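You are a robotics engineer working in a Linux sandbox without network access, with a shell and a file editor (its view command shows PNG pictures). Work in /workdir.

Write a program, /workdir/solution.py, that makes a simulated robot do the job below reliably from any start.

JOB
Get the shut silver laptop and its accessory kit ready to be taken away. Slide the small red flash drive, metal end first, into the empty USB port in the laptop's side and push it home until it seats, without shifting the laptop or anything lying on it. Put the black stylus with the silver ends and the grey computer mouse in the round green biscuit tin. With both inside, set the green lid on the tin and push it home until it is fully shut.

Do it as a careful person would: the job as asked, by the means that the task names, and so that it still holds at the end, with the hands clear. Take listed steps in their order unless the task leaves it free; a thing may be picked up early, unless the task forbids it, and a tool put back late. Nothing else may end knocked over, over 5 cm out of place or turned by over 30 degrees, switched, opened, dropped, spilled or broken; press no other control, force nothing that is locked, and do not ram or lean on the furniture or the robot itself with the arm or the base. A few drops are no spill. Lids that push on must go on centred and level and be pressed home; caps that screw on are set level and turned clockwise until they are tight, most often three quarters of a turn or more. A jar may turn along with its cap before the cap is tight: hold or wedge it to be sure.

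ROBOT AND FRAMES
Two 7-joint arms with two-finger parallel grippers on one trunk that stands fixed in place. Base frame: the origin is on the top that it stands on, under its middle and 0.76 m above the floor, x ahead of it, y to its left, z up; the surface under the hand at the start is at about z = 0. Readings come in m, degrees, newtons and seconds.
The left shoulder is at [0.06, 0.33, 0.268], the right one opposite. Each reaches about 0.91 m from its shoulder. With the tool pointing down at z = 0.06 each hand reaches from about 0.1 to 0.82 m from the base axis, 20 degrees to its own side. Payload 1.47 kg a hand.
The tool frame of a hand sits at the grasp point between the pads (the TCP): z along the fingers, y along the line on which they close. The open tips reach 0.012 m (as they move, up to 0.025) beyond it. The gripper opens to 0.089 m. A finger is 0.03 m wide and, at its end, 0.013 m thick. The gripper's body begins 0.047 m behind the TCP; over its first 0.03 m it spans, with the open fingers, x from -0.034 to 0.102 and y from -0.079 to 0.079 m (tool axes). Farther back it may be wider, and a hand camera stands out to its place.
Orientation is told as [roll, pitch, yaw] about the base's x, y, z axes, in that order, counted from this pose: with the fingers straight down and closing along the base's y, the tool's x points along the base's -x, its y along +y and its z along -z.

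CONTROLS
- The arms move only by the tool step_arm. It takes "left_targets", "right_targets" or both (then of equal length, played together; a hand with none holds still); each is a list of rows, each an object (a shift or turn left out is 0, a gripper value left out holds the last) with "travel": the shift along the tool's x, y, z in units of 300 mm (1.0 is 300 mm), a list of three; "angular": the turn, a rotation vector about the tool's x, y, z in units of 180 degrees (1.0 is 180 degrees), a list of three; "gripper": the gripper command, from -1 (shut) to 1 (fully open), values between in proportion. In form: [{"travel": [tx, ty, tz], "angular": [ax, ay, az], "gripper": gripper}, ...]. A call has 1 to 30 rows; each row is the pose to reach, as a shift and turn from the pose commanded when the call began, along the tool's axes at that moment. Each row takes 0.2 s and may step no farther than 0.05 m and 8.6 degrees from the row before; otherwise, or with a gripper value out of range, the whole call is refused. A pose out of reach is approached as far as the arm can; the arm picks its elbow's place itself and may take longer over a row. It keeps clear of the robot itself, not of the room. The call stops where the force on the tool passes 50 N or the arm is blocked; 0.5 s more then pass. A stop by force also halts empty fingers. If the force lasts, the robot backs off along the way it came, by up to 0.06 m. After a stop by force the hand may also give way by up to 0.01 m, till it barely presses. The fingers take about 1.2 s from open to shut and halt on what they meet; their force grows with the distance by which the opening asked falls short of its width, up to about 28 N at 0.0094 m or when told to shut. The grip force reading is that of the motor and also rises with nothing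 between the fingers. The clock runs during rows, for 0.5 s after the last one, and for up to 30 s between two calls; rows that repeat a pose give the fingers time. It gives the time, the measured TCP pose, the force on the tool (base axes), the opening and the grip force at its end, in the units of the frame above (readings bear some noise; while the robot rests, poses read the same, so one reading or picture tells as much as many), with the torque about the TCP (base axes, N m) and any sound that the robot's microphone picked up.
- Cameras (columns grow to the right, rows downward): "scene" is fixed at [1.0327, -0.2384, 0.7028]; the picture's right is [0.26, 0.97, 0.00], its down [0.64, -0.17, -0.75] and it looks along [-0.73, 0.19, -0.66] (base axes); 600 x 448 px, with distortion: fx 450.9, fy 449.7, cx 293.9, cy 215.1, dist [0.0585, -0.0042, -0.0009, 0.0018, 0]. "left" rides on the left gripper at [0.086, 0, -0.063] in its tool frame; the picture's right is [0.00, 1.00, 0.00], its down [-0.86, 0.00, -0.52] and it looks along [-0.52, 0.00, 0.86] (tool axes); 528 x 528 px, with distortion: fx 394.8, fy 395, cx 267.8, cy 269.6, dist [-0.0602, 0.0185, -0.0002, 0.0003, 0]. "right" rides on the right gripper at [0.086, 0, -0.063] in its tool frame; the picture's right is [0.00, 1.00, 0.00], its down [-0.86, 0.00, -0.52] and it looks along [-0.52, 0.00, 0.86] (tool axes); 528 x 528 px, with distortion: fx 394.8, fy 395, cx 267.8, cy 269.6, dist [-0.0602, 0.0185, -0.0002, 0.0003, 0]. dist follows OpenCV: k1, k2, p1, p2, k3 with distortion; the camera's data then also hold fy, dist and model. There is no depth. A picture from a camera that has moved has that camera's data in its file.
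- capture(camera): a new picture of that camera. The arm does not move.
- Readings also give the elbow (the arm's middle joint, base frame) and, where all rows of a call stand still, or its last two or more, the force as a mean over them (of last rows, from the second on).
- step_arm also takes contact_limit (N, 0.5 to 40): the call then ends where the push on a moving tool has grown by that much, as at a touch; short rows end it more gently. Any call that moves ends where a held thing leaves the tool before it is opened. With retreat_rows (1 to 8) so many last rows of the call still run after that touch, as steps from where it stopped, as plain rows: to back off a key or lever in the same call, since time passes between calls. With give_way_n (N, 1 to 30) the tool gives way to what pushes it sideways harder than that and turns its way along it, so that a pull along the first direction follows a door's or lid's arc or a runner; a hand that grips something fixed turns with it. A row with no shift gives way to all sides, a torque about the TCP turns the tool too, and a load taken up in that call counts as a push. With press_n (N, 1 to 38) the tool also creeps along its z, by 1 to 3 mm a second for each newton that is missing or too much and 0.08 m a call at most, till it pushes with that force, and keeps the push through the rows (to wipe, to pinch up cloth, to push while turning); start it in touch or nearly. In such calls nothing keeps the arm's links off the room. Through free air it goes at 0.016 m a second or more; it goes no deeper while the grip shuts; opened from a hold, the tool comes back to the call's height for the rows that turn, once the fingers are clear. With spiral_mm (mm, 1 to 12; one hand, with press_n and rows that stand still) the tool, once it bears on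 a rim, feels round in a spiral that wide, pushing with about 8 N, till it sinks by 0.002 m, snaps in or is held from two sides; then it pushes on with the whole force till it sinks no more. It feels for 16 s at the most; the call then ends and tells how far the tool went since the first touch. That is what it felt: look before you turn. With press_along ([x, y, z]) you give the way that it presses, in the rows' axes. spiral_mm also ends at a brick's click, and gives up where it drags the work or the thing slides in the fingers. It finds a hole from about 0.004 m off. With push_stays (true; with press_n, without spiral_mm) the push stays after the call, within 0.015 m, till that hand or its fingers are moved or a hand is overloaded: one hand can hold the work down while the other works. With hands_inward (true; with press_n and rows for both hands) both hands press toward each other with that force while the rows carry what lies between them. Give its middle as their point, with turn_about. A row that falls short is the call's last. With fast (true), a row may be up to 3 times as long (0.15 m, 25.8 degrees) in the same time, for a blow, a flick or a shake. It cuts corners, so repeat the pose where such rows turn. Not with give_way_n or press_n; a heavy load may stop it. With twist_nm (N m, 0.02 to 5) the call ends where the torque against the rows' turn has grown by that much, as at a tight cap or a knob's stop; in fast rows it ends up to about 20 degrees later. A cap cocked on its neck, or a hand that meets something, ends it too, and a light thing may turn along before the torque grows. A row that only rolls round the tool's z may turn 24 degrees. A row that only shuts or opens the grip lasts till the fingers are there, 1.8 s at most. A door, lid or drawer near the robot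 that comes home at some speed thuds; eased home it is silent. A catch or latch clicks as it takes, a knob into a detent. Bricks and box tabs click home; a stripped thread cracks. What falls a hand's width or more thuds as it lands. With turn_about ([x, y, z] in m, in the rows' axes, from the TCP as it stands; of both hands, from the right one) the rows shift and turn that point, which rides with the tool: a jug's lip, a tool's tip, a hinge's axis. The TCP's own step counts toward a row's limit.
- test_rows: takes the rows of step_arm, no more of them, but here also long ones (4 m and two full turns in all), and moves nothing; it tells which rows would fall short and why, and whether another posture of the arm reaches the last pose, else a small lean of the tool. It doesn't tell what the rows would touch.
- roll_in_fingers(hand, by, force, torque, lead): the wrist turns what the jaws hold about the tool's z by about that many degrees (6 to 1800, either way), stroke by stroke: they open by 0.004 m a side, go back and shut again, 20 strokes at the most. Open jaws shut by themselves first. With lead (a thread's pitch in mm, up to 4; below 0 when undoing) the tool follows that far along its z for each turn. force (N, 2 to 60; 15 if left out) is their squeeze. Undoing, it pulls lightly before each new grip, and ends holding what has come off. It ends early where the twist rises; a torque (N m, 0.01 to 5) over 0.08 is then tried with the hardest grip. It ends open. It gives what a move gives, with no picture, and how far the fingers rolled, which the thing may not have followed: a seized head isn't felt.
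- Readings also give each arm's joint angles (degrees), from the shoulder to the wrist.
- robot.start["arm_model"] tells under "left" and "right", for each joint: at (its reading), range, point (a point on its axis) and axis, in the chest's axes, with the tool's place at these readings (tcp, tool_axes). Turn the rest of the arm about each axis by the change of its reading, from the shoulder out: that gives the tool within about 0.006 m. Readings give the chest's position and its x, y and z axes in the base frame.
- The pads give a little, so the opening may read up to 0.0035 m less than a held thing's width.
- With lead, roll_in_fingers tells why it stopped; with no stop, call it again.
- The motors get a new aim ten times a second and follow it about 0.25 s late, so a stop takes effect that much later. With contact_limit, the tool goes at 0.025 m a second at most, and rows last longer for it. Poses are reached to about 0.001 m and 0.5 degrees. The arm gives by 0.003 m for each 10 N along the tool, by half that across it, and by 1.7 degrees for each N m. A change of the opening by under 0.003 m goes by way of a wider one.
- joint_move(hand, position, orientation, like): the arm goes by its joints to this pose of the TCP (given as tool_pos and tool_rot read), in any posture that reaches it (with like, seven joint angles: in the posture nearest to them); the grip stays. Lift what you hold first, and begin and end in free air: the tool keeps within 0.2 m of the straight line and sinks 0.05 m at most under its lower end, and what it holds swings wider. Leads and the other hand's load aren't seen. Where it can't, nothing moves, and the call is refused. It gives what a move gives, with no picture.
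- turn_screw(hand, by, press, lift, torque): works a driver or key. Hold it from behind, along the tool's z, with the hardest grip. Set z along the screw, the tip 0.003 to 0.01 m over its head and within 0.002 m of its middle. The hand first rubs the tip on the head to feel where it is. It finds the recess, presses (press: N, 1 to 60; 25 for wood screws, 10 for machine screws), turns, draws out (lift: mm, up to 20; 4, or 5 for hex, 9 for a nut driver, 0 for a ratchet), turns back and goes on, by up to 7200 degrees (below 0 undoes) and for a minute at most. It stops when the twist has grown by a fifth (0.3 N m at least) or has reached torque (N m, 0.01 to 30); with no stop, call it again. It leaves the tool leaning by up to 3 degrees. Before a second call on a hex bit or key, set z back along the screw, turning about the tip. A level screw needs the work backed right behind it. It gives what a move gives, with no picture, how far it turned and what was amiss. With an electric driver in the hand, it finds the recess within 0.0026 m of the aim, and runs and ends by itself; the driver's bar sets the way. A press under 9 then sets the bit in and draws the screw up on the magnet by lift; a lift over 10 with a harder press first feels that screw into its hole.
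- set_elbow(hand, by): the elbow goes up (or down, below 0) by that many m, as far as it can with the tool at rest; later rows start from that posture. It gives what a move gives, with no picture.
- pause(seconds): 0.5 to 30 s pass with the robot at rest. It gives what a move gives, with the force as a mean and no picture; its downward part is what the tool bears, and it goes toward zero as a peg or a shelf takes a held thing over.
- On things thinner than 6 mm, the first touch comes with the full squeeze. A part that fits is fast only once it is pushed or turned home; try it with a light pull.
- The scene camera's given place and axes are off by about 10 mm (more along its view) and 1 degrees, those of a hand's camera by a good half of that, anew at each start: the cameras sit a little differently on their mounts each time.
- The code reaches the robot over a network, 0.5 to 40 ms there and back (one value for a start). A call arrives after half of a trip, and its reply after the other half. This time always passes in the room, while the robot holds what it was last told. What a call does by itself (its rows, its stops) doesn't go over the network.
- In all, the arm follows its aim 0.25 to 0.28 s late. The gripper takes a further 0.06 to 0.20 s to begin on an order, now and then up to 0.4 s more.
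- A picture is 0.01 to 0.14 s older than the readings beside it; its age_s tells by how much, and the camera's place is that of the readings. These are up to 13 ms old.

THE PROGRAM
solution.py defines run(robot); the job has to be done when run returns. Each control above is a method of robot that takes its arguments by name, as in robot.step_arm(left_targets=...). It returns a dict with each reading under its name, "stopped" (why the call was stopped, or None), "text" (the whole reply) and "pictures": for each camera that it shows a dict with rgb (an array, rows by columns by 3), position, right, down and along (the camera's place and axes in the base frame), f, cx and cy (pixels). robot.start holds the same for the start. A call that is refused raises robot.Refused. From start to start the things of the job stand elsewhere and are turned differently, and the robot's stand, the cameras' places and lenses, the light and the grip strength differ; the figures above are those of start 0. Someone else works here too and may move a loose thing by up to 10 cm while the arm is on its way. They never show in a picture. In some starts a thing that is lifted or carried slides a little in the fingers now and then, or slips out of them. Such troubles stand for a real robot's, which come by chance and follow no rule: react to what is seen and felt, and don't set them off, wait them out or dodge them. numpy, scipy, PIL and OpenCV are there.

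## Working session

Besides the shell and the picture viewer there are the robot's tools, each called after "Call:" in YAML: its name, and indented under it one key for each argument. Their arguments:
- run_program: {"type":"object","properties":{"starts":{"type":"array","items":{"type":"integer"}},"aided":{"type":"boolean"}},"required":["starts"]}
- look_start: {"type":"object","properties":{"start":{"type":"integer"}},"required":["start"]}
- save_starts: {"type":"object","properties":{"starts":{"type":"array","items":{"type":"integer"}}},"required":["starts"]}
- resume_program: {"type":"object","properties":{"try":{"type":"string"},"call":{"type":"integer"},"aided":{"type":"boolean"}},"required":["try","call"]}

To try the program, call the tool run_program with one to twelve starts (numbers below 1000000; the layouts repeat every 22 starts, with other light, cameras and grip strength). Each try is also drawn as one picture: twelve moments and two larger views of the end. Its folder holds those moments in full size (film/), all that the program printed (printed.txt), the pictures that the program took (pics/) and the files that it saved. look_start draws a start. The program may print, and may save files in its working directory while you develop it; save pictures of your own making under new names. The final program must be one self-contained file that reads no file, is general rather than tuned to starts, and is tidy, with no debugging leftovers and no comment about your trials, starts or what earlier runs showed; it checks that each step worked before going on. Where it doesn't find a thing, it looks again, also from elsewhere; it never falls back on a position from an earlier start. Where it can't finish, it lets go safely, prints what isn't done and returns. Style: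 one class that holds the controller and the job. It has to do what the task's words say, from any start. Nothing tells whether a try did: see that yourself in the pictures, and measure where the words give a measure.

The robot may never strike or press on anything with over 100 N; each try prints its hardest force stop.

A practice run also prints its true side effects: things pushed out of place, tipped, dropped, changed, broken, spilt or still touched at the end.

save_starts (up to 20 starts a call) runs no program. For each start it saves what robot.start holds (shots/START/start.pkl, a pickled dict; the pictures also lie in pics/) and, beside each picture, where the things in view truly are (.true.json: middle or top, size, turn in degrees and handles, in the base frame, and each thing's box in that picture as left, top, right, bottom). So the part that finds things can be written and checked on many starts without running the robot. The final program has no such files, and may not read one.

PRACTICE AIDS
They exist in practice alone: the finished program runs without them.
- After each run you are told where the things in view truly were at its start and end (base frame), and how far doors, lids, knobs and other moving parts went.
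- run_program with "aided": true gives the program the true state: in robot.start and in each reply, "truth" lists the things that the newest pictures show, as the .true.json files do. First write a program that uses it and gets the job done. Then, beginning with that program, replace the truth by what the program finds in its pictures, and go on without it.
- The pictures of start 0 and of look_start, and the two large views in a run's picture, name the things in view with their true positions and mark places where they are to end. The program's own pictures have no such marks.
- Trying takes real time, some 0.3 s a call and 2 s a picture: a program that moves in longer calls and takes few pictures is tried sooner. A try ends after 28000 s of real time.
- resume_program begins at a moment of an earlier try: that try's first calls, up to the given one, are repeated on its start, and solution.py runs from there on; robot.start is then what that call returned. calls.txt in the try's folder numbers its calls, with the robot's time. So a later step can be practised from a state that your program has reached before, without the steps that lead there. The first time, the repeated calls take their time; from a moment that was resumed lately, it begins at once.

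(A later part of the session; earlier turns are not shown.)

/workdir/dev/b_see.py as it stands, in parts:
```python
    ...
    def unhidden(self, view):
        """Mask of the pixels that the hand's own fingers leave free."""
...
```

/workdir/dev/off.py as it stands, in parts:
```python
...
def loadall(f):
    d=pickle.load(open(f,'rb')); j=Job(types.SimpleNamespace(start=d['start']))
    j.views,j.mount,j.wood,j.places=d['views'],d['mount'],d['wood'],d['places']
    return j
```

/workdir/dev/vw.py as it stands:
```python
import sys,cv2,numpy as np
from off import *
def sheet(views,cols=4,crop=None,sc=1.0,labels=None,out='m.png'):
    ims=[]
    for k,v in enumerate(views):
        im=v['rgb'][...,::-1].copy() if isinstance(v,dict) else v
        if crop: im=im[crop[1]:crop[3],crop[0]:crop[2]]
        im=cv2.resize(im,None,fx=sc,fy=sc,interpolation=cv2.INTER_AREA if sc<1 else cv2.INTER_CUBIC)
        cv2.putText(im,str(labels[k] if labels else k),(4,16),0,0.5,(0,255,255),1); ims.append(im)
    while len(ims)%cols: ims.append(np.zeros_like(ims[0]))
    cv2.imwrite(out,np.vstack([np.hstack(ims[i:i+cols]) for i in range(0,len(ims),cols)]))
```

Call:
run_program:
  starts: [66,67,68,70,73,75,79,83]

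```text
start 66: the program ran to its end; ended at 362 s after 217 calls; force stops 0; side effects: none; picture: runs/018_start66/film.png
truly, at the start (base frame, m): stylus middle [0.601, -0.249, 0.005], turned -160.0 degrees; tin top [0.293, -0.083, 0.004], turned -11.0 degrees; computer mouse middle [0.079, -0.16, 0.019], turned 124.0 degrees; biscuit tin middle [0.293, -0.083, 0.043], turned -11.0 degrees; kitchen scale tare button middle [0.503, 0.035, 0.06], slid to -0.0 (shut 0.0, open 0.002); kitchen scale middle [0.589, 0.09, 0.053], turned -90.0 degrees; notebook middle [0.59, 0.09, 0.037], turned 0.0 degrees; notebook middle [0.59, 0.09, 0.025], turned 0.0 degrees; laptop lid middle [0.548, 0.05, 0.014], turned to -0.0 degrees (shut 0.0, open 105.0); laptop middle [0.55, 0.05, 0.007], turned -85.0 degrees; flash drive middle [0.486, -0.22, 0.004], turned -90.0 degrees; memory card middle [0.342, -0.415, 0.001], turned -20.0 degrees; memory card middle [0.625, -0.102, 0.009], turned 5.0 degrees; mug middle [0.48, -0.51, 0.053], turned 115.0 degrees; stylus stand middle [0.575, -0.41, 0.025], turned -90.0 degrees; lid middle [0.28, 0.21, 0.017], turned -90.0 degrees
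truly, at the end (base frame, m): biscuit tin middle [0.289, -0.082, 0.043], turned -11.0 degrees; memory card middle [0.625, -0.102, 0.009], turned 5.0 degrees; flash drive middle [0.654, -0.118, 0.009], turned 5.0 degrees; kitchen scale tare button middle [0.503, 0.035, 0.06], slid to -0.0 (shut 0.0, open 0.002); kitchen scale middle [0.589, 0.09, 0.053], turned -90.0 degrees; laptop lid middle [0.548, 0.05, 0.014], turned to -0.0 degrees (shut 0.0, open 105.0); notebook middle [0.59, 0.09, 0.037], turned 0.0 degrees; laptop middle [0.55, 0.05, 0.007], turned -85.0 degrees; notebook middle [0.59, 0.09, 0.025], turned 0.0 degrees; pencil middle [0.669, -0.444, 0.089], turned -9.0 degrees; pen middle [0.719, -0.428, 0.075], turned -132.0 degrees; marker pen middle [0.697, -0.433, 0.072], turned 37.0 degrees; lid middle [0.289, -0.082, 0.088], turned -90.0 degrees; stylus stand middle [0.575, -0.41, 0.025], turned -90.0 degrees; pencil middle [0.732, -0.455, 0.089], turned 170.0 degrees; pen middle [0.683, -0.472, 0.075], turned 49.0 degrees
truly, parts that move: kitchen scale tare button slides from 0 (shut) to 2 (open) mm: -0 at the start, -0 to -0 on the way, -0 at the end; laptop lid turns from 0 (shut) to 105 (open) degrees: -0 at the start, -0 to -0 on the way, -0 at the end; kitchen timer dial turns from 0 (shut) to 355 (open) degrees: 0 at the start, 0 to 0 on the way, 0 at the end
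The drive is plugged in, and the tin is shut with the stylus and the mouse inside.

start 67: the program ran to its end; ended at 371 s after 210 calls; force stops 0; side effects: none; picture: runs/018_start67/film.png
truly, at the start (base frame, m): stylus middle [0.42, -0.522, 0.005], turned -180.0 degrees; computer mouse middle [0.165, -0.528, 0.019], turned -109.0 degrees; biscuit tin middle [0.191, -0.124, 0.043], turned -167.0 degrees; kitchen scale tare button middle [0.503, -0.065, 0.06], slid to -0.0 (shut 0.0, open 0.002); kitchen scale middle [0.589, -0.01, 0.053], turned -90.0 degrees; notebook middle [0.59, -0.01, 0.037], turned 0.0 degrees; laptop lid middle [0.548, -0.05, 0.014], turned to -0.0 degrees (shut 0.0, open 105.0); notebook middle [0.59, -0.01, 0.025], turned 0.0 degrees; laptop middle [0.55, -0.05, 0.007], turned -85.0 degrees; mug middle [0.48, -0.61, 0.053], turned 115.0 degrees; memory card middle [0.342, -0.515, 0.001], turned -20.0 degrees; lid middle [0.28, 0.11, 0.017], turned -90.0 degrees; pencil middle [0.669, -0.544, 0.089], turned -9.0 degrees; stylus stand middle [0.575, -0.51, 0.025], turned -90.0 degrees; coaster middle [0.488, -0.626, 0.003], turned -90.0 degrees; memory card middle [0.625, -0.202, 0.009], turned 5.0 degrees
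truly, at the end (base frame, m): biscuit tin middle [0.191, -0.124, 0.043], turned -167.0 degrees; memory card middle [0.625, -0.202, 0.009], turned 5.0 degrees; flash drive middle [0.654, -0.218, 0.009], turned 5.0 degrees; kitchen scale tare button middle [0.503, -0.065, 0.06], slid to -0.0 (shut 0.0, open 0.002); kitchen scale middle [0.589, -0.01, 0.053], turned -90.0 degrees; laptop lid middle [0.548, -0.05, 0.014], turned to -0.0 degrees (shut 0.0, open 105.0); notebook middle [0.59, -0.01, 0.037], turned 0.0 degrees; folded glasses middle [0.228, 0.67, 0.021], turned -86.0 degrees; laptop middle [0.55, -0.05, 0.007], turned -85.0 degrees; notebook middle [0.59, -0.01, 0.025], turned 0.0 degrees; glasses case middle [0.28, 0.85, 0.02], turned -80.0 degrees; pencil middle [0.669, -0.544, 0.089], turned -9.0 degrees; stylus stand middle [0.575, -0.51, 0.025], turned -90.0 degrees; power bank middle [0.315, 0.57, 0.012], turned -90.0 degrees
truly, parts that move: kitchen scale tare button slides from 0 (shut) to 2 (open) mm: -0 at the start, -0 to -0 on the way, -0 at the end; laptop lid turns from 0 (shut) to 105 (open) degrees: -0 at the start, -0 to -0 on the way, -0 at the end
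The drive is plugged in, and the tin is shut with the stylus and the mouse inside.

start 68: the program ran to its end; ended at 438 s after 266 calls; force stops 0; side effects: none; picture: runs/018_start68/film.png
truly, at the start (base frame, m): stylus middle [0.438, -0.164, 0.005], turned 97.0 degrees; tin top [0.281, 0.082, 0.004], turned -87.0 degrees; computer mouse middle [0.087, -0.175, 0.019], turned 151.0 degrees; biscuit tin middle [0.281, 0.082, 0.043], turned -87.0 degrees; mug middle [0.48, -0.31, 0.053], turned 115.0 degrees; memory card middle [0.342, -0.215, 0.001], turned -20.0 degrees; stylus stand middle [0.575, -0.21, 0.025], turned -90.0 degrees; pencil middle [0.669, -0.244, 0.089], turned -9.0 degrees; flash drive middle [0.486, -0.02, 0.004], turned -90.0 degrees; coaster middle [0.487, -0.326, 0.003], turned -90.0 degrees; pen middle [0.683, -0.272, 0.075], turned 49.0 degrees; kitchen scale tare button middle [0.503, 0.235, 0.06], slid to -0.0 (shut 0.0, open 0.002); marker pen middle [0.697, -0.233, 0.072], turned 37.0 degrees; pen middle [0.719, -0.228, 0.075], turned -132.0 degrees; stylus middle [0.262, -0.31, 0.005], turned -82.0 degrees; pen middle [0.709, -0.276, 0.075], turned 111.0 degrees
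truly, at the end (base frame, m): biscuit tin middle [0.276, 0.082, 0.043], turned -87.0 degrees; memory card middle [0.625, 0.098, 0.009], turned 5.0 degrees; flash drive middle [0.654, 0.082, 0.009], turned 5.0 degrees; kitchen scale tare button middle [0.503, 0.235, 0.06], slid to -0.0 (shut 0.0, open 0.002); kitchen scale middle [0.589, 0.29, 0.053], turned -90.0 degrees; notebook middle [0.59, 0.29, 0.037], turned 0.0 degrees; laptop lid middle [0.548, 0.25, 0.014], turned to -0.0 degrees (shut 0.0, open 105.0); laptop middle [0.55, 0.25, 0.007], turned -85.0 degrees; notebook middle [0.59, 0.29, 0.025], turned 0.0 degrees; lid middle [0.276, 0.082, 0.088], turned -91.0 degrees; pencil middle [0.669, -0.244, 0.089], turned -9.0 degrees; pen middle [0.719, -0.228, 0.075], turned -132.0 degrees; marker pen middle [0.697, -0.233, 0.072], turned 37.0 degrees; stylus stand middle [0.575, -0.21, 0.025], turned -90.0 degrees; pencil middle [0.732, -0.255, 0.089], turned 170.0 degrees; pen middle [0.683, -0.272, 0.075], turned 49.0 degrees
truly, parts that move: kitchen scale tare button slides from 0 (shut) to 2 (open) mm: -0 at the start, -0 to -0 on the way, -0 at the end; laptop lid turns from 0 (shut) to 105 (open) degrees: -0 at the start, -0 to -0 on the way, -0 at the end; kitchen timer dial turns from 0 (shut) to 355 (open) degrees: 0 at the start, 0 to 0 on the way, 0 at the end
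The drive is plugged in, and the tin is shut with the stylus and the mouse inside.

start 70: the program ran to its end; ended at 421 s after 244 calls; force stops 0; side effects: none; picture: runs/018_start70/film.png
truly, at the start (base frame, m): stylus middle [0.343, 0.005, 0.005], turned -88.0 degrees; tin top [0.208, -0.008, 0.004], turned 83.0 degrees; computer mouse middle [0.455, -0.281, 0.019], turned -98.0 degrees; biscuit tin middle [0.208, -0.008, 0.043], turned 83.0 degrees; kitchen scale tare button middle [0.503, 0.135, 0.06], slid to -0.0 (shut 0.0, open 0.002); kitchen scale middle [0.589, 0.19, 0.053], turned -90.0 degrees; notebook middle [0.59, 0.19, 0.037], turned 0.0 degrees; laptop lid middle [0.548, 0.15, 0.014], turned to -0.0 degrees (shut 0.0, open 105.0); notebook middle [0.59, 0.19, 0.025], turned 0.0 degrees; laptop middle [0.55, 0.15, 0.007], turned -85.0 degrees; lid middle [0.28, 0.31, 0.017], turned -90.0 degrees; memory card middle [0.342, -0.315, 0.001], turned -20.0 degrees; flash drive middle [0.486, -0.12, 0.004], turned -90.0 degrees; mug middle [0.48, -0.41, 0.053], turned 115.0 degrees; stylus stand middle [0.575, -0.31, 0.025], turned -90.0 degrees; pencil middle [0.669, -0.344, 0.089], turned -9.0 degrees
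truly, at the end (base frame, m): biscuit tin middle [0.208, -0.008, 0.043], turned 83.0 degrees; flash drive middle [0.654, -0.018, 0.009], turned 5.0 degrees; memory card middle [0.625, -0.002, 0.009], turned 5.0 degrees; kitchen scale tare button middle [0.503, 0.135, 0.06], slid to -0.0 (shut 0.0, open 0.002); kitchen scale middle [0.589, 0.19, 0.053], turned -90.0 degrees; laptop lid middle [0.548, 0.15, 0.014], turned to -0.0 degrees (shut 0.0, open 105.0); notebook middle [0.59, 0.19, 0.037], turned 0.0 degrees; laptop middle [0.55, 0.15, 0.007], turned -85.0 degrees; notebook middle [0.59, 0.19, 0.025], turned 0.0 degrees; power bank middle [0.315, 0.77, 0.012], turned -90.0 degrees; stylus stand middle [0.575, -0.31, 0.025], turned -90.0 degrees; pen pot middle [0.7, -0.35, 0.049], turned -70.0 degrees; charging cord middle [0.373, 0.634, 0.002]
truly, parts that move: kitchen scale tare button slides from 0 (shut) to 2 (open) mm: -0 at the start, -0 to -0 on the way, -0 at the end; laptop lid turns from 0 (shut) to 105 (open) degrees: -0 at the start, -0 to -0 on the way, -0 at the end; kitchen timer dial turns from 0 (shut) to 355 (open) degrees: 0 at the start, 0 to 0 on the way, 0 at the end
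The drive is plugged in, and the tin is shut with the stylus and the mouse inside.

start 73: the program ran to its end; ended at 346 s after 204 calls; force stops 0; side effects: none; picture: runs/018_start73/film.png
truly, at the start (base frame, m): stylus middle [0.523, -0.151, 0.005], turned -39.0 degrees; tin top [0.24, 0.078, 0.004], turned 101.0 degrees; computer mouse middle [0.032, -0.205, 0.019], turned 70.0 degrees; biscuit tin middle [0.24, 0.078, 0.043], turned 101.0 degrees; kitchen scale tare button middle [0.453, 0.185, 0.06], slid to -0.0 (shut 0.0, open 0.002); kitchen scale middle [0.539, 0.24, 0.053], turned -90.0 degrees; notebook middle [0.54, 0.24, 0.037], turned 0.0 degrees; laptop lid middle [0.498, 0.2, 0.014], turned to -0.0 degrees (shut 0.0, open 105.0); notebook middle [0.54, 0.24, 0.025], turned 0.0 degrees; laptop middle [0.5, 0.2, 0.007], turned -85.0 degrees; flash drive middle [0.436, -0.07, 0.004], turned -90.0 degrees; lid middle [0.23, 0.36, 0.017], turned -90.0 degrees; memory card middle [0.292, -0.265, 0.001], turned -20.0 degrees; stylus stand middle [0.525, -0.26, 0.025], turned -90.0 degrees; mug middle [0.43, -0.36, 0.053], turned 115.0 degrees; pencil middle [0.619, -0.294, 0.089], turned -9.0 degrees
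truly, at the end (base frame, m): biscuit tin middle [0.236, 0.077, 0.043], turned 102.0 degrees; memory card middle [0.575, 0.048, 0.009], turned 5.0 degrees; flash drive middle [0.604, 0.032, 0.009], turned 5.0 degrees; kitchen scale tare button middle [0.453, 0.185, 0.06], slid to -0.0 (shut 0.0, open 0.002); kitchen scale middle [0.539, 0.24, 0.053], turned -90.0 degrees; notebook middle [0.54, 0.24, 0.037], turned 0.0 degrees; laptop lid middle [0.498, 0.2, 0.014], turned to -0.0 degrees (shut 0.0, open 105.0); laptop middle [0.5, 0.2, 0.007], turned -85.0 degrees; notebook middle [0.54, 0.24, 0.025], turned 0.0 degrees; lid middle [0.236, 0.077, 0.088], turned -90.0 degrees; pencil middle [0.619, -0.294, 0.089], turned -9.0 degrees; pen middle [0.669, -0.278, 0.075], turned -132.0 degrees; marker pen middle [0.647, -0.283, 0.072], turned 37.0 degrees; stylus stand middle [0.525, -0.26, 0.025], turned -90.0 degrees; pencil middle [0.682, -0.305, 0.089], turned 170.0 degrees; pen middle [0.633, -0.322, 0.075], turned 49.0 degrees
truly, parts that move: kitchen scale tare button slides from 0 (shut) to 2 (open) mm: -0 at the start, -0 to -0 on the way, -0 at the end; laptop lid turns from 0 (shut) to 105 (open) degrees: -0 at the start, -0 to -0 on the way, -0 at the end; kitchen timer dial turns from 0 (shut) to 355 (open) degrees: 0 at the start, 0 to 0 on the way, 0 at the end
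Stopped because the plugged drive is not seen in its place. Not done: confirm the result.

start 75: the program ran to its end; ended at 383 s after 262 calls; force stops 0; side effects: none; picture: runs/018_start75/film.png
truly, at the start (base frame, m): stylus middle [0.576, -0.193, 0.005], turned -48.0 degrees; tin top [0.204, 0.061, 0.004], turned -113.0 degrees; computer mouse middle [0.073, -0.194, 0.019], turned 179.0 degrees; biscuit tin middle [0.204, 0.061, 0.043], turned -113.0 degrees; kitchen scale tare button middle [0.453, 0.135, 0.06], slid to -0.0 (shut 0.0, open 0.002); kitchen scale middle [0.539, 0.19, 0.053], turned -90.0 degrees; laptop lid middle [0.498, 0.15, 0.014], turned to -0.0 degrees (shut 0.0, open 105.0); notebook middle [0.54, 0.19, 0.037], turned 0.0 degrees; laptop middle [0.5, 0.15, 0.007], turned -85.0 degrees; notebook middle [0.54, 0.19, 0.025], turned 0.0 degrees; flash drive middle [0.436, -0.12, 0.004], turned -90.0 degrees; memory card middle [0.292, -0.315, 0.001], turned -20.0 degrees; memory card middle [0.575, -0.002, 0.009], turned 5.0 degrees; lid middle [0.23, 0.31, 0.017], turned -90.0 degrees; mug middle [0.43, -0.41, 0.053], turned 115.0 degrees; stylus stand middle [0.525, -0.31, 0.025], turned -90.0 degrees
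truly, at the end (base frame, m): biscuit tin middle [0.201, 0.06, 0.043], turned -114.0 degrees; flash drive middle [0.604, -0.018, 0.009], turned 5.0 degrees; memory card middle [0.575, -0.002, 0.009], turned 5.0 degrees; kitchen scale tare button middle [0.453, 0.135, 0.06], slid to -0.0 (shut 0.0, open 0.002); kitchen scale middle [0.539, 0.19, 0.053], turned -90.0 degrees; laptop lid middle [0.498, 0.15, 0.014], turned to -0.0 degrees (shut 0.0, open 105.0); notebook middle [0.54, 0.19, 0.037], turned 0.0 degrees; laptop middle [0.5, 0.15, 0.007], turned -85.0 degrees; notebook middle [0.54, 0.19, 0.025], turned 0.0 degrees; pencil middle [0.619, -0.344, 0.089], turned -9.0 degrees; pen middle [0.669, -0.328, 0.075], turned -132.0 degrees; marker pen middle [0.647, -0.333, 0.072], turned 37.0 degrees; pencil middle [0.682, -0.355, 0.089], turned 170.0 degrees; stylus stand middle [0.525, -0.31, 0.025], turned -90.0 degrees; pen middle [0.633, -0.372, 0.075], turned 49.0 degrees; pen middle [0.659, -0.376, 0.075], turned 111.0 degrees
truly, parts that move: kitchen scale tare button slides from 0 (shut) to 2 (open) mm: -0 at the start, -0 to -0 on the way, -0 at the end; laptop lid turns from 0 (shut) to 105 (open) degrees: -0 at the start, -0 to -0 on the way, -0 at the end; kitchen timer dial turns from 0 (shut) to 355 (open) degrees: 0 at the start, 0 to 0 on the way, 0 at the end
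The drive is plugged in, and the tin is shut with the stylus and the mouse inside.

start 79: the program ran to its end; ended at 352 s after 220 calls; force stops 0; side effects: none; picture: runs/018_start79/film.png
truly, at the start (base frame, m): stylus middle [0.169, 0.017, 0.005], turned -150.0 degrees; tin top [0.307, 0.209, 0.004], turned -178.0 degrees; computer mouse middle [0.151, -0.206, 0.019], turned 121.0 degrees; biscuit tin middle [0.307, 0.209, 0.043], turned -178.0 degrees; flash drive middle [0.486, 0.08, 0.004], turned -90.0 degrees; kitchen scale tare button middle [0.503, 0.335, 0.06], slid to -0.0 (shut 0.0, open 0.002); pencil middle [0.669, -0.144, 0.089], turned -9.0 degrees; stylus stand middle [0.575, -0.11, 0.025], turned -90.0 degrees; mug middle [0.48, -0.21, 0.053], turned 115.0 degrees; memory card middle [0.342, -0.115, 0.001], turned -20.0 degrees; marker pen middle [0.697, -0.133, 0.072], turned 37.0 degrees; pen middle [0.683, -0.172, 0.075], turned 49.0 degrees; pen middle [0.719, -0.128, 0.075], turned -132.0 degrees; pencil middle [0.732, -0.155, 0.089], turned 170.0 degrees; pen middle [0.709, -0.176, 0.075], turned 111.0 degrees; memory card middle [0.625, 0.198, 0.009], turned 5.0 degrees
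truly, at the end (base frame, m): biscuit tin middle [0.305, 0.208, 0.043], turned -179.0 degrees; memory card middle [0.625, 0.198, 0.009], turned 5.0 degrees; flash drive middle [0.654, 0.182, 0.009], turned 5.0 degrees; kitchen scale tare button middle [0.503, 0.335, 0.06], slid to -0.0 (shut 0.0, open 0.002); kitchen scale middle [0.589, 0.39, 0.053], turned -90.0 degrees; notebook middle [0.59, 0.39, 0.037], turned 0.0 degrees; laptop lid middle [0.548, 0.35, 0.014], turned to -0.0 degrees (shut 0.0, open 105.0); laptop middle [0.55, 0.35, 0.007], turned -85.0 degrees; notebook middle [0.59, 0.39, 0.025], turned 0.0 degrees; lid middle [0.305, 0.208, 0.088], turned -90.0 degrees; stylus stand middle [0.575, -0.11, 0.025], turned -90.0 degrees; pen pot middle [0.7, -0.15, 0.049], turned -70.0 degrees
truly, parts that move: kitchen scale tare button slides from 0 (shut) to 2 (open) mm: -0 at the start, -0 to -0 on the way, -0 at the end; laptop lid turns from 0 (shut) to 105 (open) degrees: -0 at the start, -0 to -0 on the way, -0 at the end; kitchen timer dial turns from 0 (shut) to 355 (open) degrees: 0 at the start, 0 to 0 on the way, 0 at the end
The drive is plugged in, and the tin is shut with the stylus and the mouse inside.

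start 83: the program ran to its end; ended at 446 s after 254 calls; force stops 0; side effects: none; picture: runs/018_start83/film.png
truly, at the start (base frame, m): stylus middle [0.507, -0.067, 0.005], turned 43.0 degrees; tin top [0.173, 0.007, 0.004], turned 99.0 degrees; computer mouse middle [0.058, -0.186, 0.019], turned -30.0 degrees; biscuit tin middle [0.173, 0.007, 0.043], turned 99.0 degrees; kitchen scale tare button middle [0.453, 0.285, 0.06], slid to -0.0 (shut 0.0, open 0.002); pencil middle [0.619, -0.194, 0.089], turned -9.0 degrees; kitchen scale middle [0.539, 0.34, 0.053], turned -90.0 degrees; notebook middle [0.54, 0.34, 0.037], turned 0.0 degrees; pen middle [0.669, -0.178, 0.075], turned -132.0 degrees; pen middle [0.633, -0.222, 0.075], turned 49.0 degrees; marker pen middle [0.647, -0.183, 0.072], turned 37.0 degrees; pencil middle [0.682, -0.205, 0.089], turned 170.0 degrees; laptop lid middle [0.498, 0.3, 0.014], turned to -0.0 degrees (shut 0.0, open 105.0); notebook middle [0.54, 0.34, 0.025], turned 0.0 degrees; pen middle [0.659, -0.226, 0.075], turned 111.0 degrees; laptop middle [0.5, 0.3, 0.007], turned -85.0 degrees
truly, at the end (base frame, m): stylus middle [0.215, 0.011, 0.009], turned 70.0 degrees; tin top [0.173, 0.007, 0.004], turned 99.0 degrees; computer mouse middle [0.147, 0.027, 0.023], turned -135.0 degrees; biscuit tin middle [0.173, 0.007, 0.043], turned 99.0 degrees; memory card middle [0.292, -0.165, 0.001], turned -20.0 degrees; stylus middle [0.212, -0.26, 0.005], turned -82.0 degrees; charging cord middle [0.323, 0.784, 0.002]; mug middle [0.43, -0.26, 0.053], turned 115.0 degrees; charging plug middle [0.4, 0.726, 0.004], turned 180.0 degrees; stylus stand middle [0.525, -0.16, 0.025], turned -90.0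 degrees
truly, parts that move: kitchen scale tare button slides from 0 (shut) to 2 (open) mm: -0 at the start, -0 to -0 on the way, -0 at the end; laptop lid turns from 0 (shut) to 105 (open) degrees: -0 at the start, -0 to -0 on the way, -0 at the end; kitchen timer dial turns from 0 (shut) to 355 (open) degrees: 0 at the start, 0 to 0 on the way, 0 at the end
Stopped because the lid would not shut. Not done: shut the tin, confirm the result.
```

```bash
cd /workdir; cat > dev/lg.sh <<'E'
# brief log: lg.sh run_dir
for d in "$@"; do echo "== $d"; grep -v -e 'locate.*True' -e ' descend' -e 'port score' -e 'closed' -e 'swing refused' -e '\] port' -e 'berth' -e 'lid ref' $d/log.txt | sed 's/np.float64//g; s/array//g; s/  */ /g; s/stopped in row [0-9]* ([a-z]* hand): //; s/the force on the tool changed by as much as was asked.*/TOUCH/; s/\(\.[0-9]\{4\}\)[0-9]*/\1/g' | cut -c1-170; done
E
sh dev/lg.sh runs/018_start83; for s in 66 68 73 70; do sh dev/lg.sh runs/018_start$s | sed -n '/approach lid/,$p'; done
```

```text
== runs/018_start83
[111] approach drive left (-0.013, 0, 0, 0) ((0.19), (0.0), (0.044)) [ 21. -2. 19. 112. 1. 70. -140.]
[138] at port: slide -0.5396 0.4287 [-0.0003 -0.0001 0.0003 -0.114 -0.1 0.1 ]
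[142] pressed [ 0.6051 0.1139 0.0322 94.9 0.6 0. ] snap it sank and bears again, or is [[1.09, -2.45, -0.66], [0.0002, 0.0008, 0.0]]
[142] depth 0.0110 [ 0.6018 0.1465 95.014 ]
[162] approach stylus right (0, 180, 12, 0) ((0.0), (0.0), (0.147)) [ 19. -1. 10. 115. 4. 55. -16.]
[188] lowered -0.0011 0.0097
[198] in tin stylus 0.99 [ 0.043 0.003 72. ]
[215] approach mouse left (0, 0, 25, 0) ((0.42), (1.1), (0.023)) [ 66. -7. 18. 124. 25. 45. -53.]
[242] stop left [ 0.1495 0.024 0.0339 -47.8 25. 0.1 ] TOUCH
[242] lowered -6.9388e-18 0.0629
[255] in tin mouse 1.0 [ -0.025 0.018 132. ]
[272] approach lid left (0, 210, -12, 0) ((0.3), (0.0), (0.289)) [-22. -43. -10. 144. -7. 91. 2.]
[284] lid fit [ -5.3833 -1.509 33.0693 -12.7997 0.5294] 46 0.0756
[284] set down lid True 0.0213
[292] stop left [ 0.2356 0.4623 0.0461 -150. -11.6 -0.1 ] TOUCH
[318] approach lid left (0, 210, -12, 0) ((0.3), (0.0), (0.289)) [-22. -43. -10. 144. -7. 91. 2.]
[330] lid fit [ -3.3266 -1.0284 34.0328 -12.7254 0.4103] 47 0.0915
[330] set down lid True 0.0214
[338] stop left [ 0.2368 0.4623 0.0478 -150.1 -11.9 0. ] TOUCH
[366] approach lid left (0, 210, -12, 0) ((0.3), (0.0), (0.289)) [-23. -42. -9. 143. -6. 90. 1.]
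[377] lid fit [ -4.5782 -0.684 32.9665 -12.9181 -0.1269] 45 0.0731
[377] set down lid True 0.0211
[386] stop left [ 0.2372 0.4614 0.0465 -150.4 -11.8 -0.4 ] TOUCH
[415] approach lid left (0, 210, -12, 0) ((0.3), (0.0), (0.289)) [-22. -42. -10. 143. -6. 90. 2.]
[426] lid fit [ -3.9403 -0.3015 33.1342 -13.1755 0.3542] 46 0.0612
[426] set down lid True 0.021
[435] stop left [ 0.2366 0.4618 0.0464 -150.3 -12.1 0.1 ] TOUCH
[446] TROUBLE the lid would not shut
[298] approach lid left (0, 150, 0, 0) ((0.0), (0.0), (0.122)) [ 13. -47. 11. 148. 8. 79. -11.]
[309] lid fit [-0.9916 0.5501 30.8337 0.0016 0.1431] 86 0.0389
[315] lid fit [-0.8977 0.2237 30.6349 -0.1879 0.1875] 86 0.0570
[320] stop left [ 0.2936 -0.0852 0.1181 149.6 -0.2 0. ] TOUCH
[320] lid lowered [ 0.0005 -0.001 0.0015 -0.4 0.0895 -0.1444] None
[323] stop left [ 0.2936 -0.0852 0.1141 149.6 -0.2 0. ] TOUCH
[323] lid felt 0.0033
[326] pressed [ 0.2936 -0.0862 0.1136 149.6 -0.1 0.3 ] None None [[-3.64, 6.34, 15.13]]
[326] lid pressed 0.0028
[330] lid fit [-3.412 0.2108 28.5488 -0.2358 -0.0564] 91 0.0587
[333] stop left [ 0.2944 -0.0851 0.1259 149.7 -0.3 -0.2 ] TOUCH
[334] stop left [ 0.2945 -0.0853 0.1256 149.7 -0.3 -0.2 ] TOUCH
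[334] lid on rim 0.0111
[339] pressed [ 0.2923 -0.084 0.1148 149.5 -0.9 -0.1 ] snap it sank and bears again, or is [[-0.37, 1.29, 5.33], [-0.0028, 0.0019, -0.0075]]
[339] lid lowered [-0.0031 0.0014 0.0003 -0.5 -0.5626 -0.0005] snap
[342] stop left [ 0.2922 -0.0841 0.1132 149.4 -0.9 -0.1 ] TOUCH
[342] lid felt 0.0022
[344] pressed [ 0.2921 -0.0849 0.1125 149.5 -0.5 0.2 ] None None [[-3.96, 5.28, 15.15]]
[344] lid pressed 0.0015
[354] review shut lid [-3.5451 0.6515 0.0002]
[362] review plugged drive [ 1.044 -0.6263 -0.2014]
[266] approach lid left (0, 210, 0, 0) ((0.0), (0.0), (0.15)) [-21. -50. 1. 150. 1. 81. 9.]
[284] lid fit [-23.384 -12.5309 22.9888 -8.679 0.3319] 27 0.3564
[288] stop left [ 0.2809 0.0829 0.1236 -149.7 0.4 -0.2 ] TOUCH
[290] stop left [ 0.2818 0.0827 0.1158 -149.8 -0.2 0.5 ] TOUCH
[290] lid lowered [ 0.0005 -0. 0.0014 0. -0.2 0.5 ] None
[293] stop left [ 0.2821 0.0826 0.1143 -149.8 -0.2 0.4 ] TOUCH
[293] lid felt 0.0032
[295] pressed [ 0.2828 0.0815 0.1135 -149.7 -0.1 0.5 ] None None [[-2.89, 2.35, 14.64]]
[295] lid pressed 0.0024
[300] lid fit [-23.0909 -12.4752 22.1345 -8.9117 0.2326] 27 0.2418
[304] stop left [ 0.2808 0.0828 0.1157 -149.8 -0.1 0.2 ] TOUCH
[304] lid lowered [-0.0005 0.0001 0.0013 -0. -0.1 0.2 ] None
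[307] stop left [ 0.2813 0.0822 0.1139 -149.8 -0.1 0.1 ] TOUCH
[307] lid felt 0.0031
[310] pressed [ 0.282 0.0815 0.1136 -149.8 0. 0.2 ] None None [[-3.12, 1.86, 14.78]]
[310] lid pressed 0.0028
[317] stop left [ 0.2817 0.0832 0.1288 -149.7 -0.1 -0.3 ] TOUCH
[320] stop left [ 0.2807 0.0829 0.1165 -149.7 0. 0.2 ] TOUCH
[320] lid lowered [-0.0006 0.0002 0.0021 0.1 0. 0.2 ] None
[323] stop left [ 0.2823 0.0819 0.114 -150.2 0. 0.2 ] TOUCH
[323] lid felt 0.0032
[325] pressed [ 0.2827 0.0811 0.1137 -150.2 0.1 0.3 ] None None [[-3.32, 3.23, 14.88]]
[325] lid pressed 0.0029
[328] set down lid True 0.021
[339] stop left [ 0.2816 0.4091 0.0435 -150. 0. 0. ] TOUCH
[360] approach lid left (0, 210, 0, 0) ((0.0), (0.0), (0.146)) [-20. -51. 0. 150. 0. 81. 10.]
[378] lid fit [-23.4493 -12.6305 23.3273 -8.7488 0.3244] 27 0.3426
[383] stop left [ 0.2793 0.0828 0.1171 -149.7 0.1 0.2 ] TOUCH
[383] lid lowered [ 0.0001 -0.0006 0.0013 0. -0.2 0.1 ] None
[386] stop left [ 0.2796 0.0825 0.1142 -149.7 0.1 0.2 ] TOUCH
[386] lid felt 0.0034
[389] pressed [ 0.2803 0.0819 0.1137 -149.7 0.1 0.3 ] None None [[-4.19, 2.28, 15.22]]
[389] lid pressed 0.0029
[393] lid fit [-22.9379 -14.7224 21.5031 -9.0717 0.5513] 25 0.1691
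[398] lid lowered [ 0.0003 -0.0003 0.0006 0. 0.1 0. ] None
[401] stop left [ 0.2797 0.0837 0.1142 -149.7 0.4 0.1 ] TOUCH
[401] lid felt 0.0033
[403] pressed [ 0.2803 0.0827 0.1133 -149.8 0.3 0.3 ] None None [[-4.8, 2.96, 15.24]]
[403] lid pressed 0.0024
[412] lid lowered [ 0.0001 -0.0004 0. 0. 0. 0.2 ] None
[415] stop left [ 0.2795 0.0833 0.114 -149.7 0.5 -0.1 ] TOUCH
[415] lid felt 0.0031
[417] pressed [ 0.2801 0.0827 0.1123 -149.7 0.4 0.1 ] snap None [[-2.4, 3.24, 14.84]]
[417] lid pressed 0.0014
[428] review shut lid [-2.203 -0.5508 0.0001]
[438] review plugged drive [-0.039 -0.187 -0.6221]
[274] approach lid left (0, 180, -12, 0) ((0.3), (0.0), (0.124)) [ -8. -52. 0. 148. -2. 95. -7.]
[286] lid fit [ 3.394 -0.1497 30.3728 -11.9134 -0.0311] 48 0.0576
[293] stop left [ 0.2429 0.0774 0.1554 179.9 -12.1 0.1 ] TOUCH
[294] stop left [ 0.2431 0.0768 0.1544 179.9 -12.1 0.1 ] TOUCH
[294] lid on rim 0.0372
[298] pressed [ 0.2484 0.0774 0.1305 -179.9 -12.3 0.1 ] None it sank and bears again, or is [[2.28, 0.65, 2.97], [0.0036, 0.0008, -0.0179]]
[298] lid lowered [ 0.006 -0.0008 0.0133 0.2 -0.2 0.1 ] None
[301] stop left [ 0.2483 0.0774 0.1232 -179.9 -12.3 0.1 ] TOUCH
[302] stop left [ 0.2485 0.0771 0.1232 -179.9 -12.3 0.1 ] TOUCH
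[302] lid is high 0.0098
[307] lid fit [ 1.151 -0.0944 30.9705 -5.8411 0.8634] 61 0.0569
[311] stop left [ 0.2426 0.0771 0.1253 179.9 -6. 0.8 ] TOUCH
[312] stop left [ 0.2426 0.0771 0.1253 179.9 -6. 0.9 ] TOUCH
[312] lid on rim 0.0075
[317] pressed [ 0.2389 0.0769 0.117 -179.7 -6.1 2.8 ] snap it sank and bears again, or is [[-1.39, 1.34, 5.7], [-0.0038, -0.0005, -0.0084]]
[317] lid lowered [-0.0025 -0.0008 -0.0007 0.4 -0.0723 1.9055] snap
[320] stop left [ 0.239 0.0764 0.1153 -179.8 -6. 2.3 ] TOUCH
[320] lid felt 0.0018
[322] pressed [ 0.2393 0.0735 0.1129 -180. -5.5 1.9 ] None None [[-4.76, -0.37, 13.68]]
[322] lid pressed -0.0005
[335] review shut lid [-3.7606 -0.6179 0.0001]
[346] TROUBLE the plugged drive is not seen in its place
[372] approach lid left (0, 180, 0, 0) ((0.0), (0.0), (0.16)) [ 4. -54. 1. 151. 1. 82. 5.]
[390] lid fit [-0.1297 7.0322 46.3492 5.3753 -6.4862] 36 0.0371
[392] stop left [ 0.2079 -0.0067 0.1446 -179.7 0.2 -0.8 ] TOUCH
[394] stop left [ 0.2088 -0.0077 0.1217 -179.7 0.2 -0.3 ] TOUCH
[396] stop left [ 0.2084 -0.0077 0.1189 179.9 0.2 -0.2 ] TOUCH
[396] lid lowered [-0.0001 -0.0002 0.0034 -0.3 0. -0. ] snap
[399] stop left [ 0.2085 -0.0082 0.1141 179.9 0.2 0.5 ] TOUCH
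[399] lid felt 0.0031
[401] pressed [ 0.2089 -0.01 0.1115 179.9 0.2 0.5 ] None None [[-2.64, 2.48, 13.97]]
[401] lid pressed 0.0005
[413] review shut lid [ 0.1323 0.1192 -0. ]
[421] review plugged drive [-0.2032 -0.0412 -0.5868]
```

```bash
cd /workdir; awk '$0 ~ / (28[4-9]|29[0-9])\.[0-9]/' runs/018_start68/calls.txt | cut -c1-220 | head -30; head -3 runs/018_start68/calls.txt | cut -c1-200; for s in 67 75 79; do sh dev/lg.sh runs/018_start$s | sed -n '/approach lid/,$p'; done
cd dev; python3 - <<'E'
from vw import *
V=[];L=[]
for r in (83,68,70,73):
    j=loadall(f'../runs/018_start{r}/all.pkl')
    ix=[i for i,v in enumerate(j.views) if 0.019<v['width']<0.023 and v['pose'][2]<0.2][:2]
    for i in ix:
        v=j.views[i]; im=v['rgb'][...,::-1].copy(); im[~j.unhidden(v)]//=2
        V.append(im); L.append(f"{r}:{i} {v['hand']} z{v['pose'][2]:.3f} f{v['f']:.0f}")
sheet(V,4,None,0.72,L)
E
```

```text
162 284.3 s pause
163 284.3 s capture
164 286.0 s step_arm
165 287.5 s step_arm
166 289.8 s step_arm
167 291.5 s step_arm
168 293.0 s step_arm
169 295.1 s step_arm
170 295.8 s step_arm
171 297.9 s step_arm
172 298.8 s step_arm
173 299.9 s pause
174 299.9 s capture
1 4.0 s joint_move
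2 9.8 s joint_move
3 10.8 s pause
[326] approach lid left (0, 150, 0, 0) ((0.0), (0.0), (0.09)) [ 16. -37. 23. 140. 14. 75. 1.]
[338] lid fit [-0.8544 0.192 29.8139 -0.1487 -0.0452] 54 0.0503
[343] lid fit [ 0.0141 0.0996 30.0499 0.7963 0.0492] 54 0.0742
[348] lid lowered [ 0.0002 -0.0004 0.0023 -0. -0.0449 0.1056] None
[351] stop left [ 0.1902 -0.1247 0.1142 150. 0.8 0.1 ] TOUCH
[351] lid felt 0.0031
[353] pressed [ 0.1899 -0.1255 0.1122 150. 0.8 0.4 ] snap None [[-1.19, 4.28, 14.48]]
[353] lid pressed 0.0011
[363] review shut lid [-0.1076 -0.2414 0.0001]
[371] review plugged drive [ 0.8358 -1.2519 -0.1935]
[315] approach lid left (0, 180, -12, 0) ((0.3), (0.0), (0.091)) [ 6. -52. -0. 148. 1. 95. 6.]
[326] lid fit [ 2.8115 0.939 32.1055 -11.3429 -0.0876] 53 0.0651
[334] stop left [ 0.2086 0.0609 0.1518 180. -11.2 0. ] TOUCH
[335] stop left [ 0.2081 0.0612 0.1508 -180. -11.1 -0.1 ] TOUCH
[335] lid on rim 0.0325
[339] pressed [ 0.2141 0.062 0.1302 179.9 -11.9 -0.3 ] None it sank and bears again, or is [[2.43, 0.62, 3.8], [0.0048, 0.0009, -0.0178]]
[339] lid lowered [ 0.0066 0.0008 0.012 -0.1 -0.3 -0.3 ] None
[343] stop left [ 0.2134 0.0619 0.1229 179.9 -11.9 -0.3 ] TOUCH
[344] stop left [ 0.2136 0.0617 0.1229 179.9 -11.9 -0.3 ] TOUCH
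[344] lid is high 0.0095
[349] lid fit [ 0.7636 1.0688 31.0176 -5.0656 -0.1284] 61 0.0469
[353] stop left [ 0.2056 0.061 0.1245 -179.9 -5.3 -0.1 ] TOUCH
[354] stop left [ 0.2056 0.061 0.1245 -179.9 -5.2 -0.1 ] TOUCH
[354] lid on rim 0.0073
[359] pressed [ 0.2029 0.0605 0.1164 179.9 -5.2 -0.8 ] snap it sank and bears again, or is [[-1.95, 0.77, 5.7], [-0.0029, -0.0006, -0.0079]]
[359] lid lowered [-0.003 -0.0009 -0.0008 -0.1 0.1227 -0.7592] snap
[362] stop left [ 0.2031 0.0601 0.1143 179.9 -5.2 -0.7 ] TOUCH
[362] lid felt 0.0019
[364] pressed [ 0.2031 0.0587 0.1135 -180. -4.8 -0.4 ] None None [[-3.62, 3.3, 15.31]]
[364] lid pressed 0.0011
[379] review shut lid [-2.7437 -0.6553 -0.0001]
[383] review plugged drive [ 0.2832 -0.0303 -0.1993]
[285] approach lid left (0, 210, 0, 0) ((0.0), (0.0), (0.126)) [-12. -42. -21. 143. -14. 77. 5.]
[297] lid fit [-0.7868 -0.7629 28.9166 -0.0547 0.4869] 41 0.0246
[303] lid fit [-4.3757 17.0496 38.3812 4.7236 -4.6889] 44 0.1254
[308] stop left [ 0.3077 0.2093 0.1163 -150. -0.1 0. ] TOUCH
[308] lid lowered [ 0.0012 -0.0001 0.0016 0. -0.1 0. ] None
[311] stop left [ 0.308 0.2096 0.114 -150. -0.1 0. ] TOUCH
[311] lid felt 0.0033
[313] pressed [ 0.3089 0.2088 0.1134 -149.9 -0.1 0.2 ] None None [[-6.48, 0.99, 15.34]]
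[313] lid pressed 0.0027
[318] lid fit [-5.2646 12.7781 37.337 5.1875 -3.1742] 48 0.1466
[321] stop left [ 0.3064 0.2081 0.1279 -149.8 0.2 -0.1 ] TOUCH
[322] stop left [ 0.3065 0.2083 0.1279 -149.8 0.3 -0.1 ] TOUCH
[322] lid on rim 0.0132
[324] pressed [ 0.3067 0.2092 0.1146 -149.8 -0.2 -0.2 ] snap it sank and bears again, or is [[-0.58, 1.98, 2.87], [-0.0001, 0.0005, -0.0008]]
[324] lid lowered [ 0.0002 -0.0002 -0.0001 0.2 -0.2 -0.2 ] snap
[327] stop left [ 0.3074 0.2087 0.1129 -149.8 -0.2 -0.1 ] TOUCH
[327] lid felt 0.0020
[329] pressed [ 0.3078 0.2083 0.1123 -149.7 0. 0. ] None None [[-6.26, 1.51, 15.51]]
[329] lid pressed 0.0014
[343] review shut lid [-1.512 -0.8214 -0.0002]
[352] review plugged drive [-0.3621 -0.5511 -0.3472]
```

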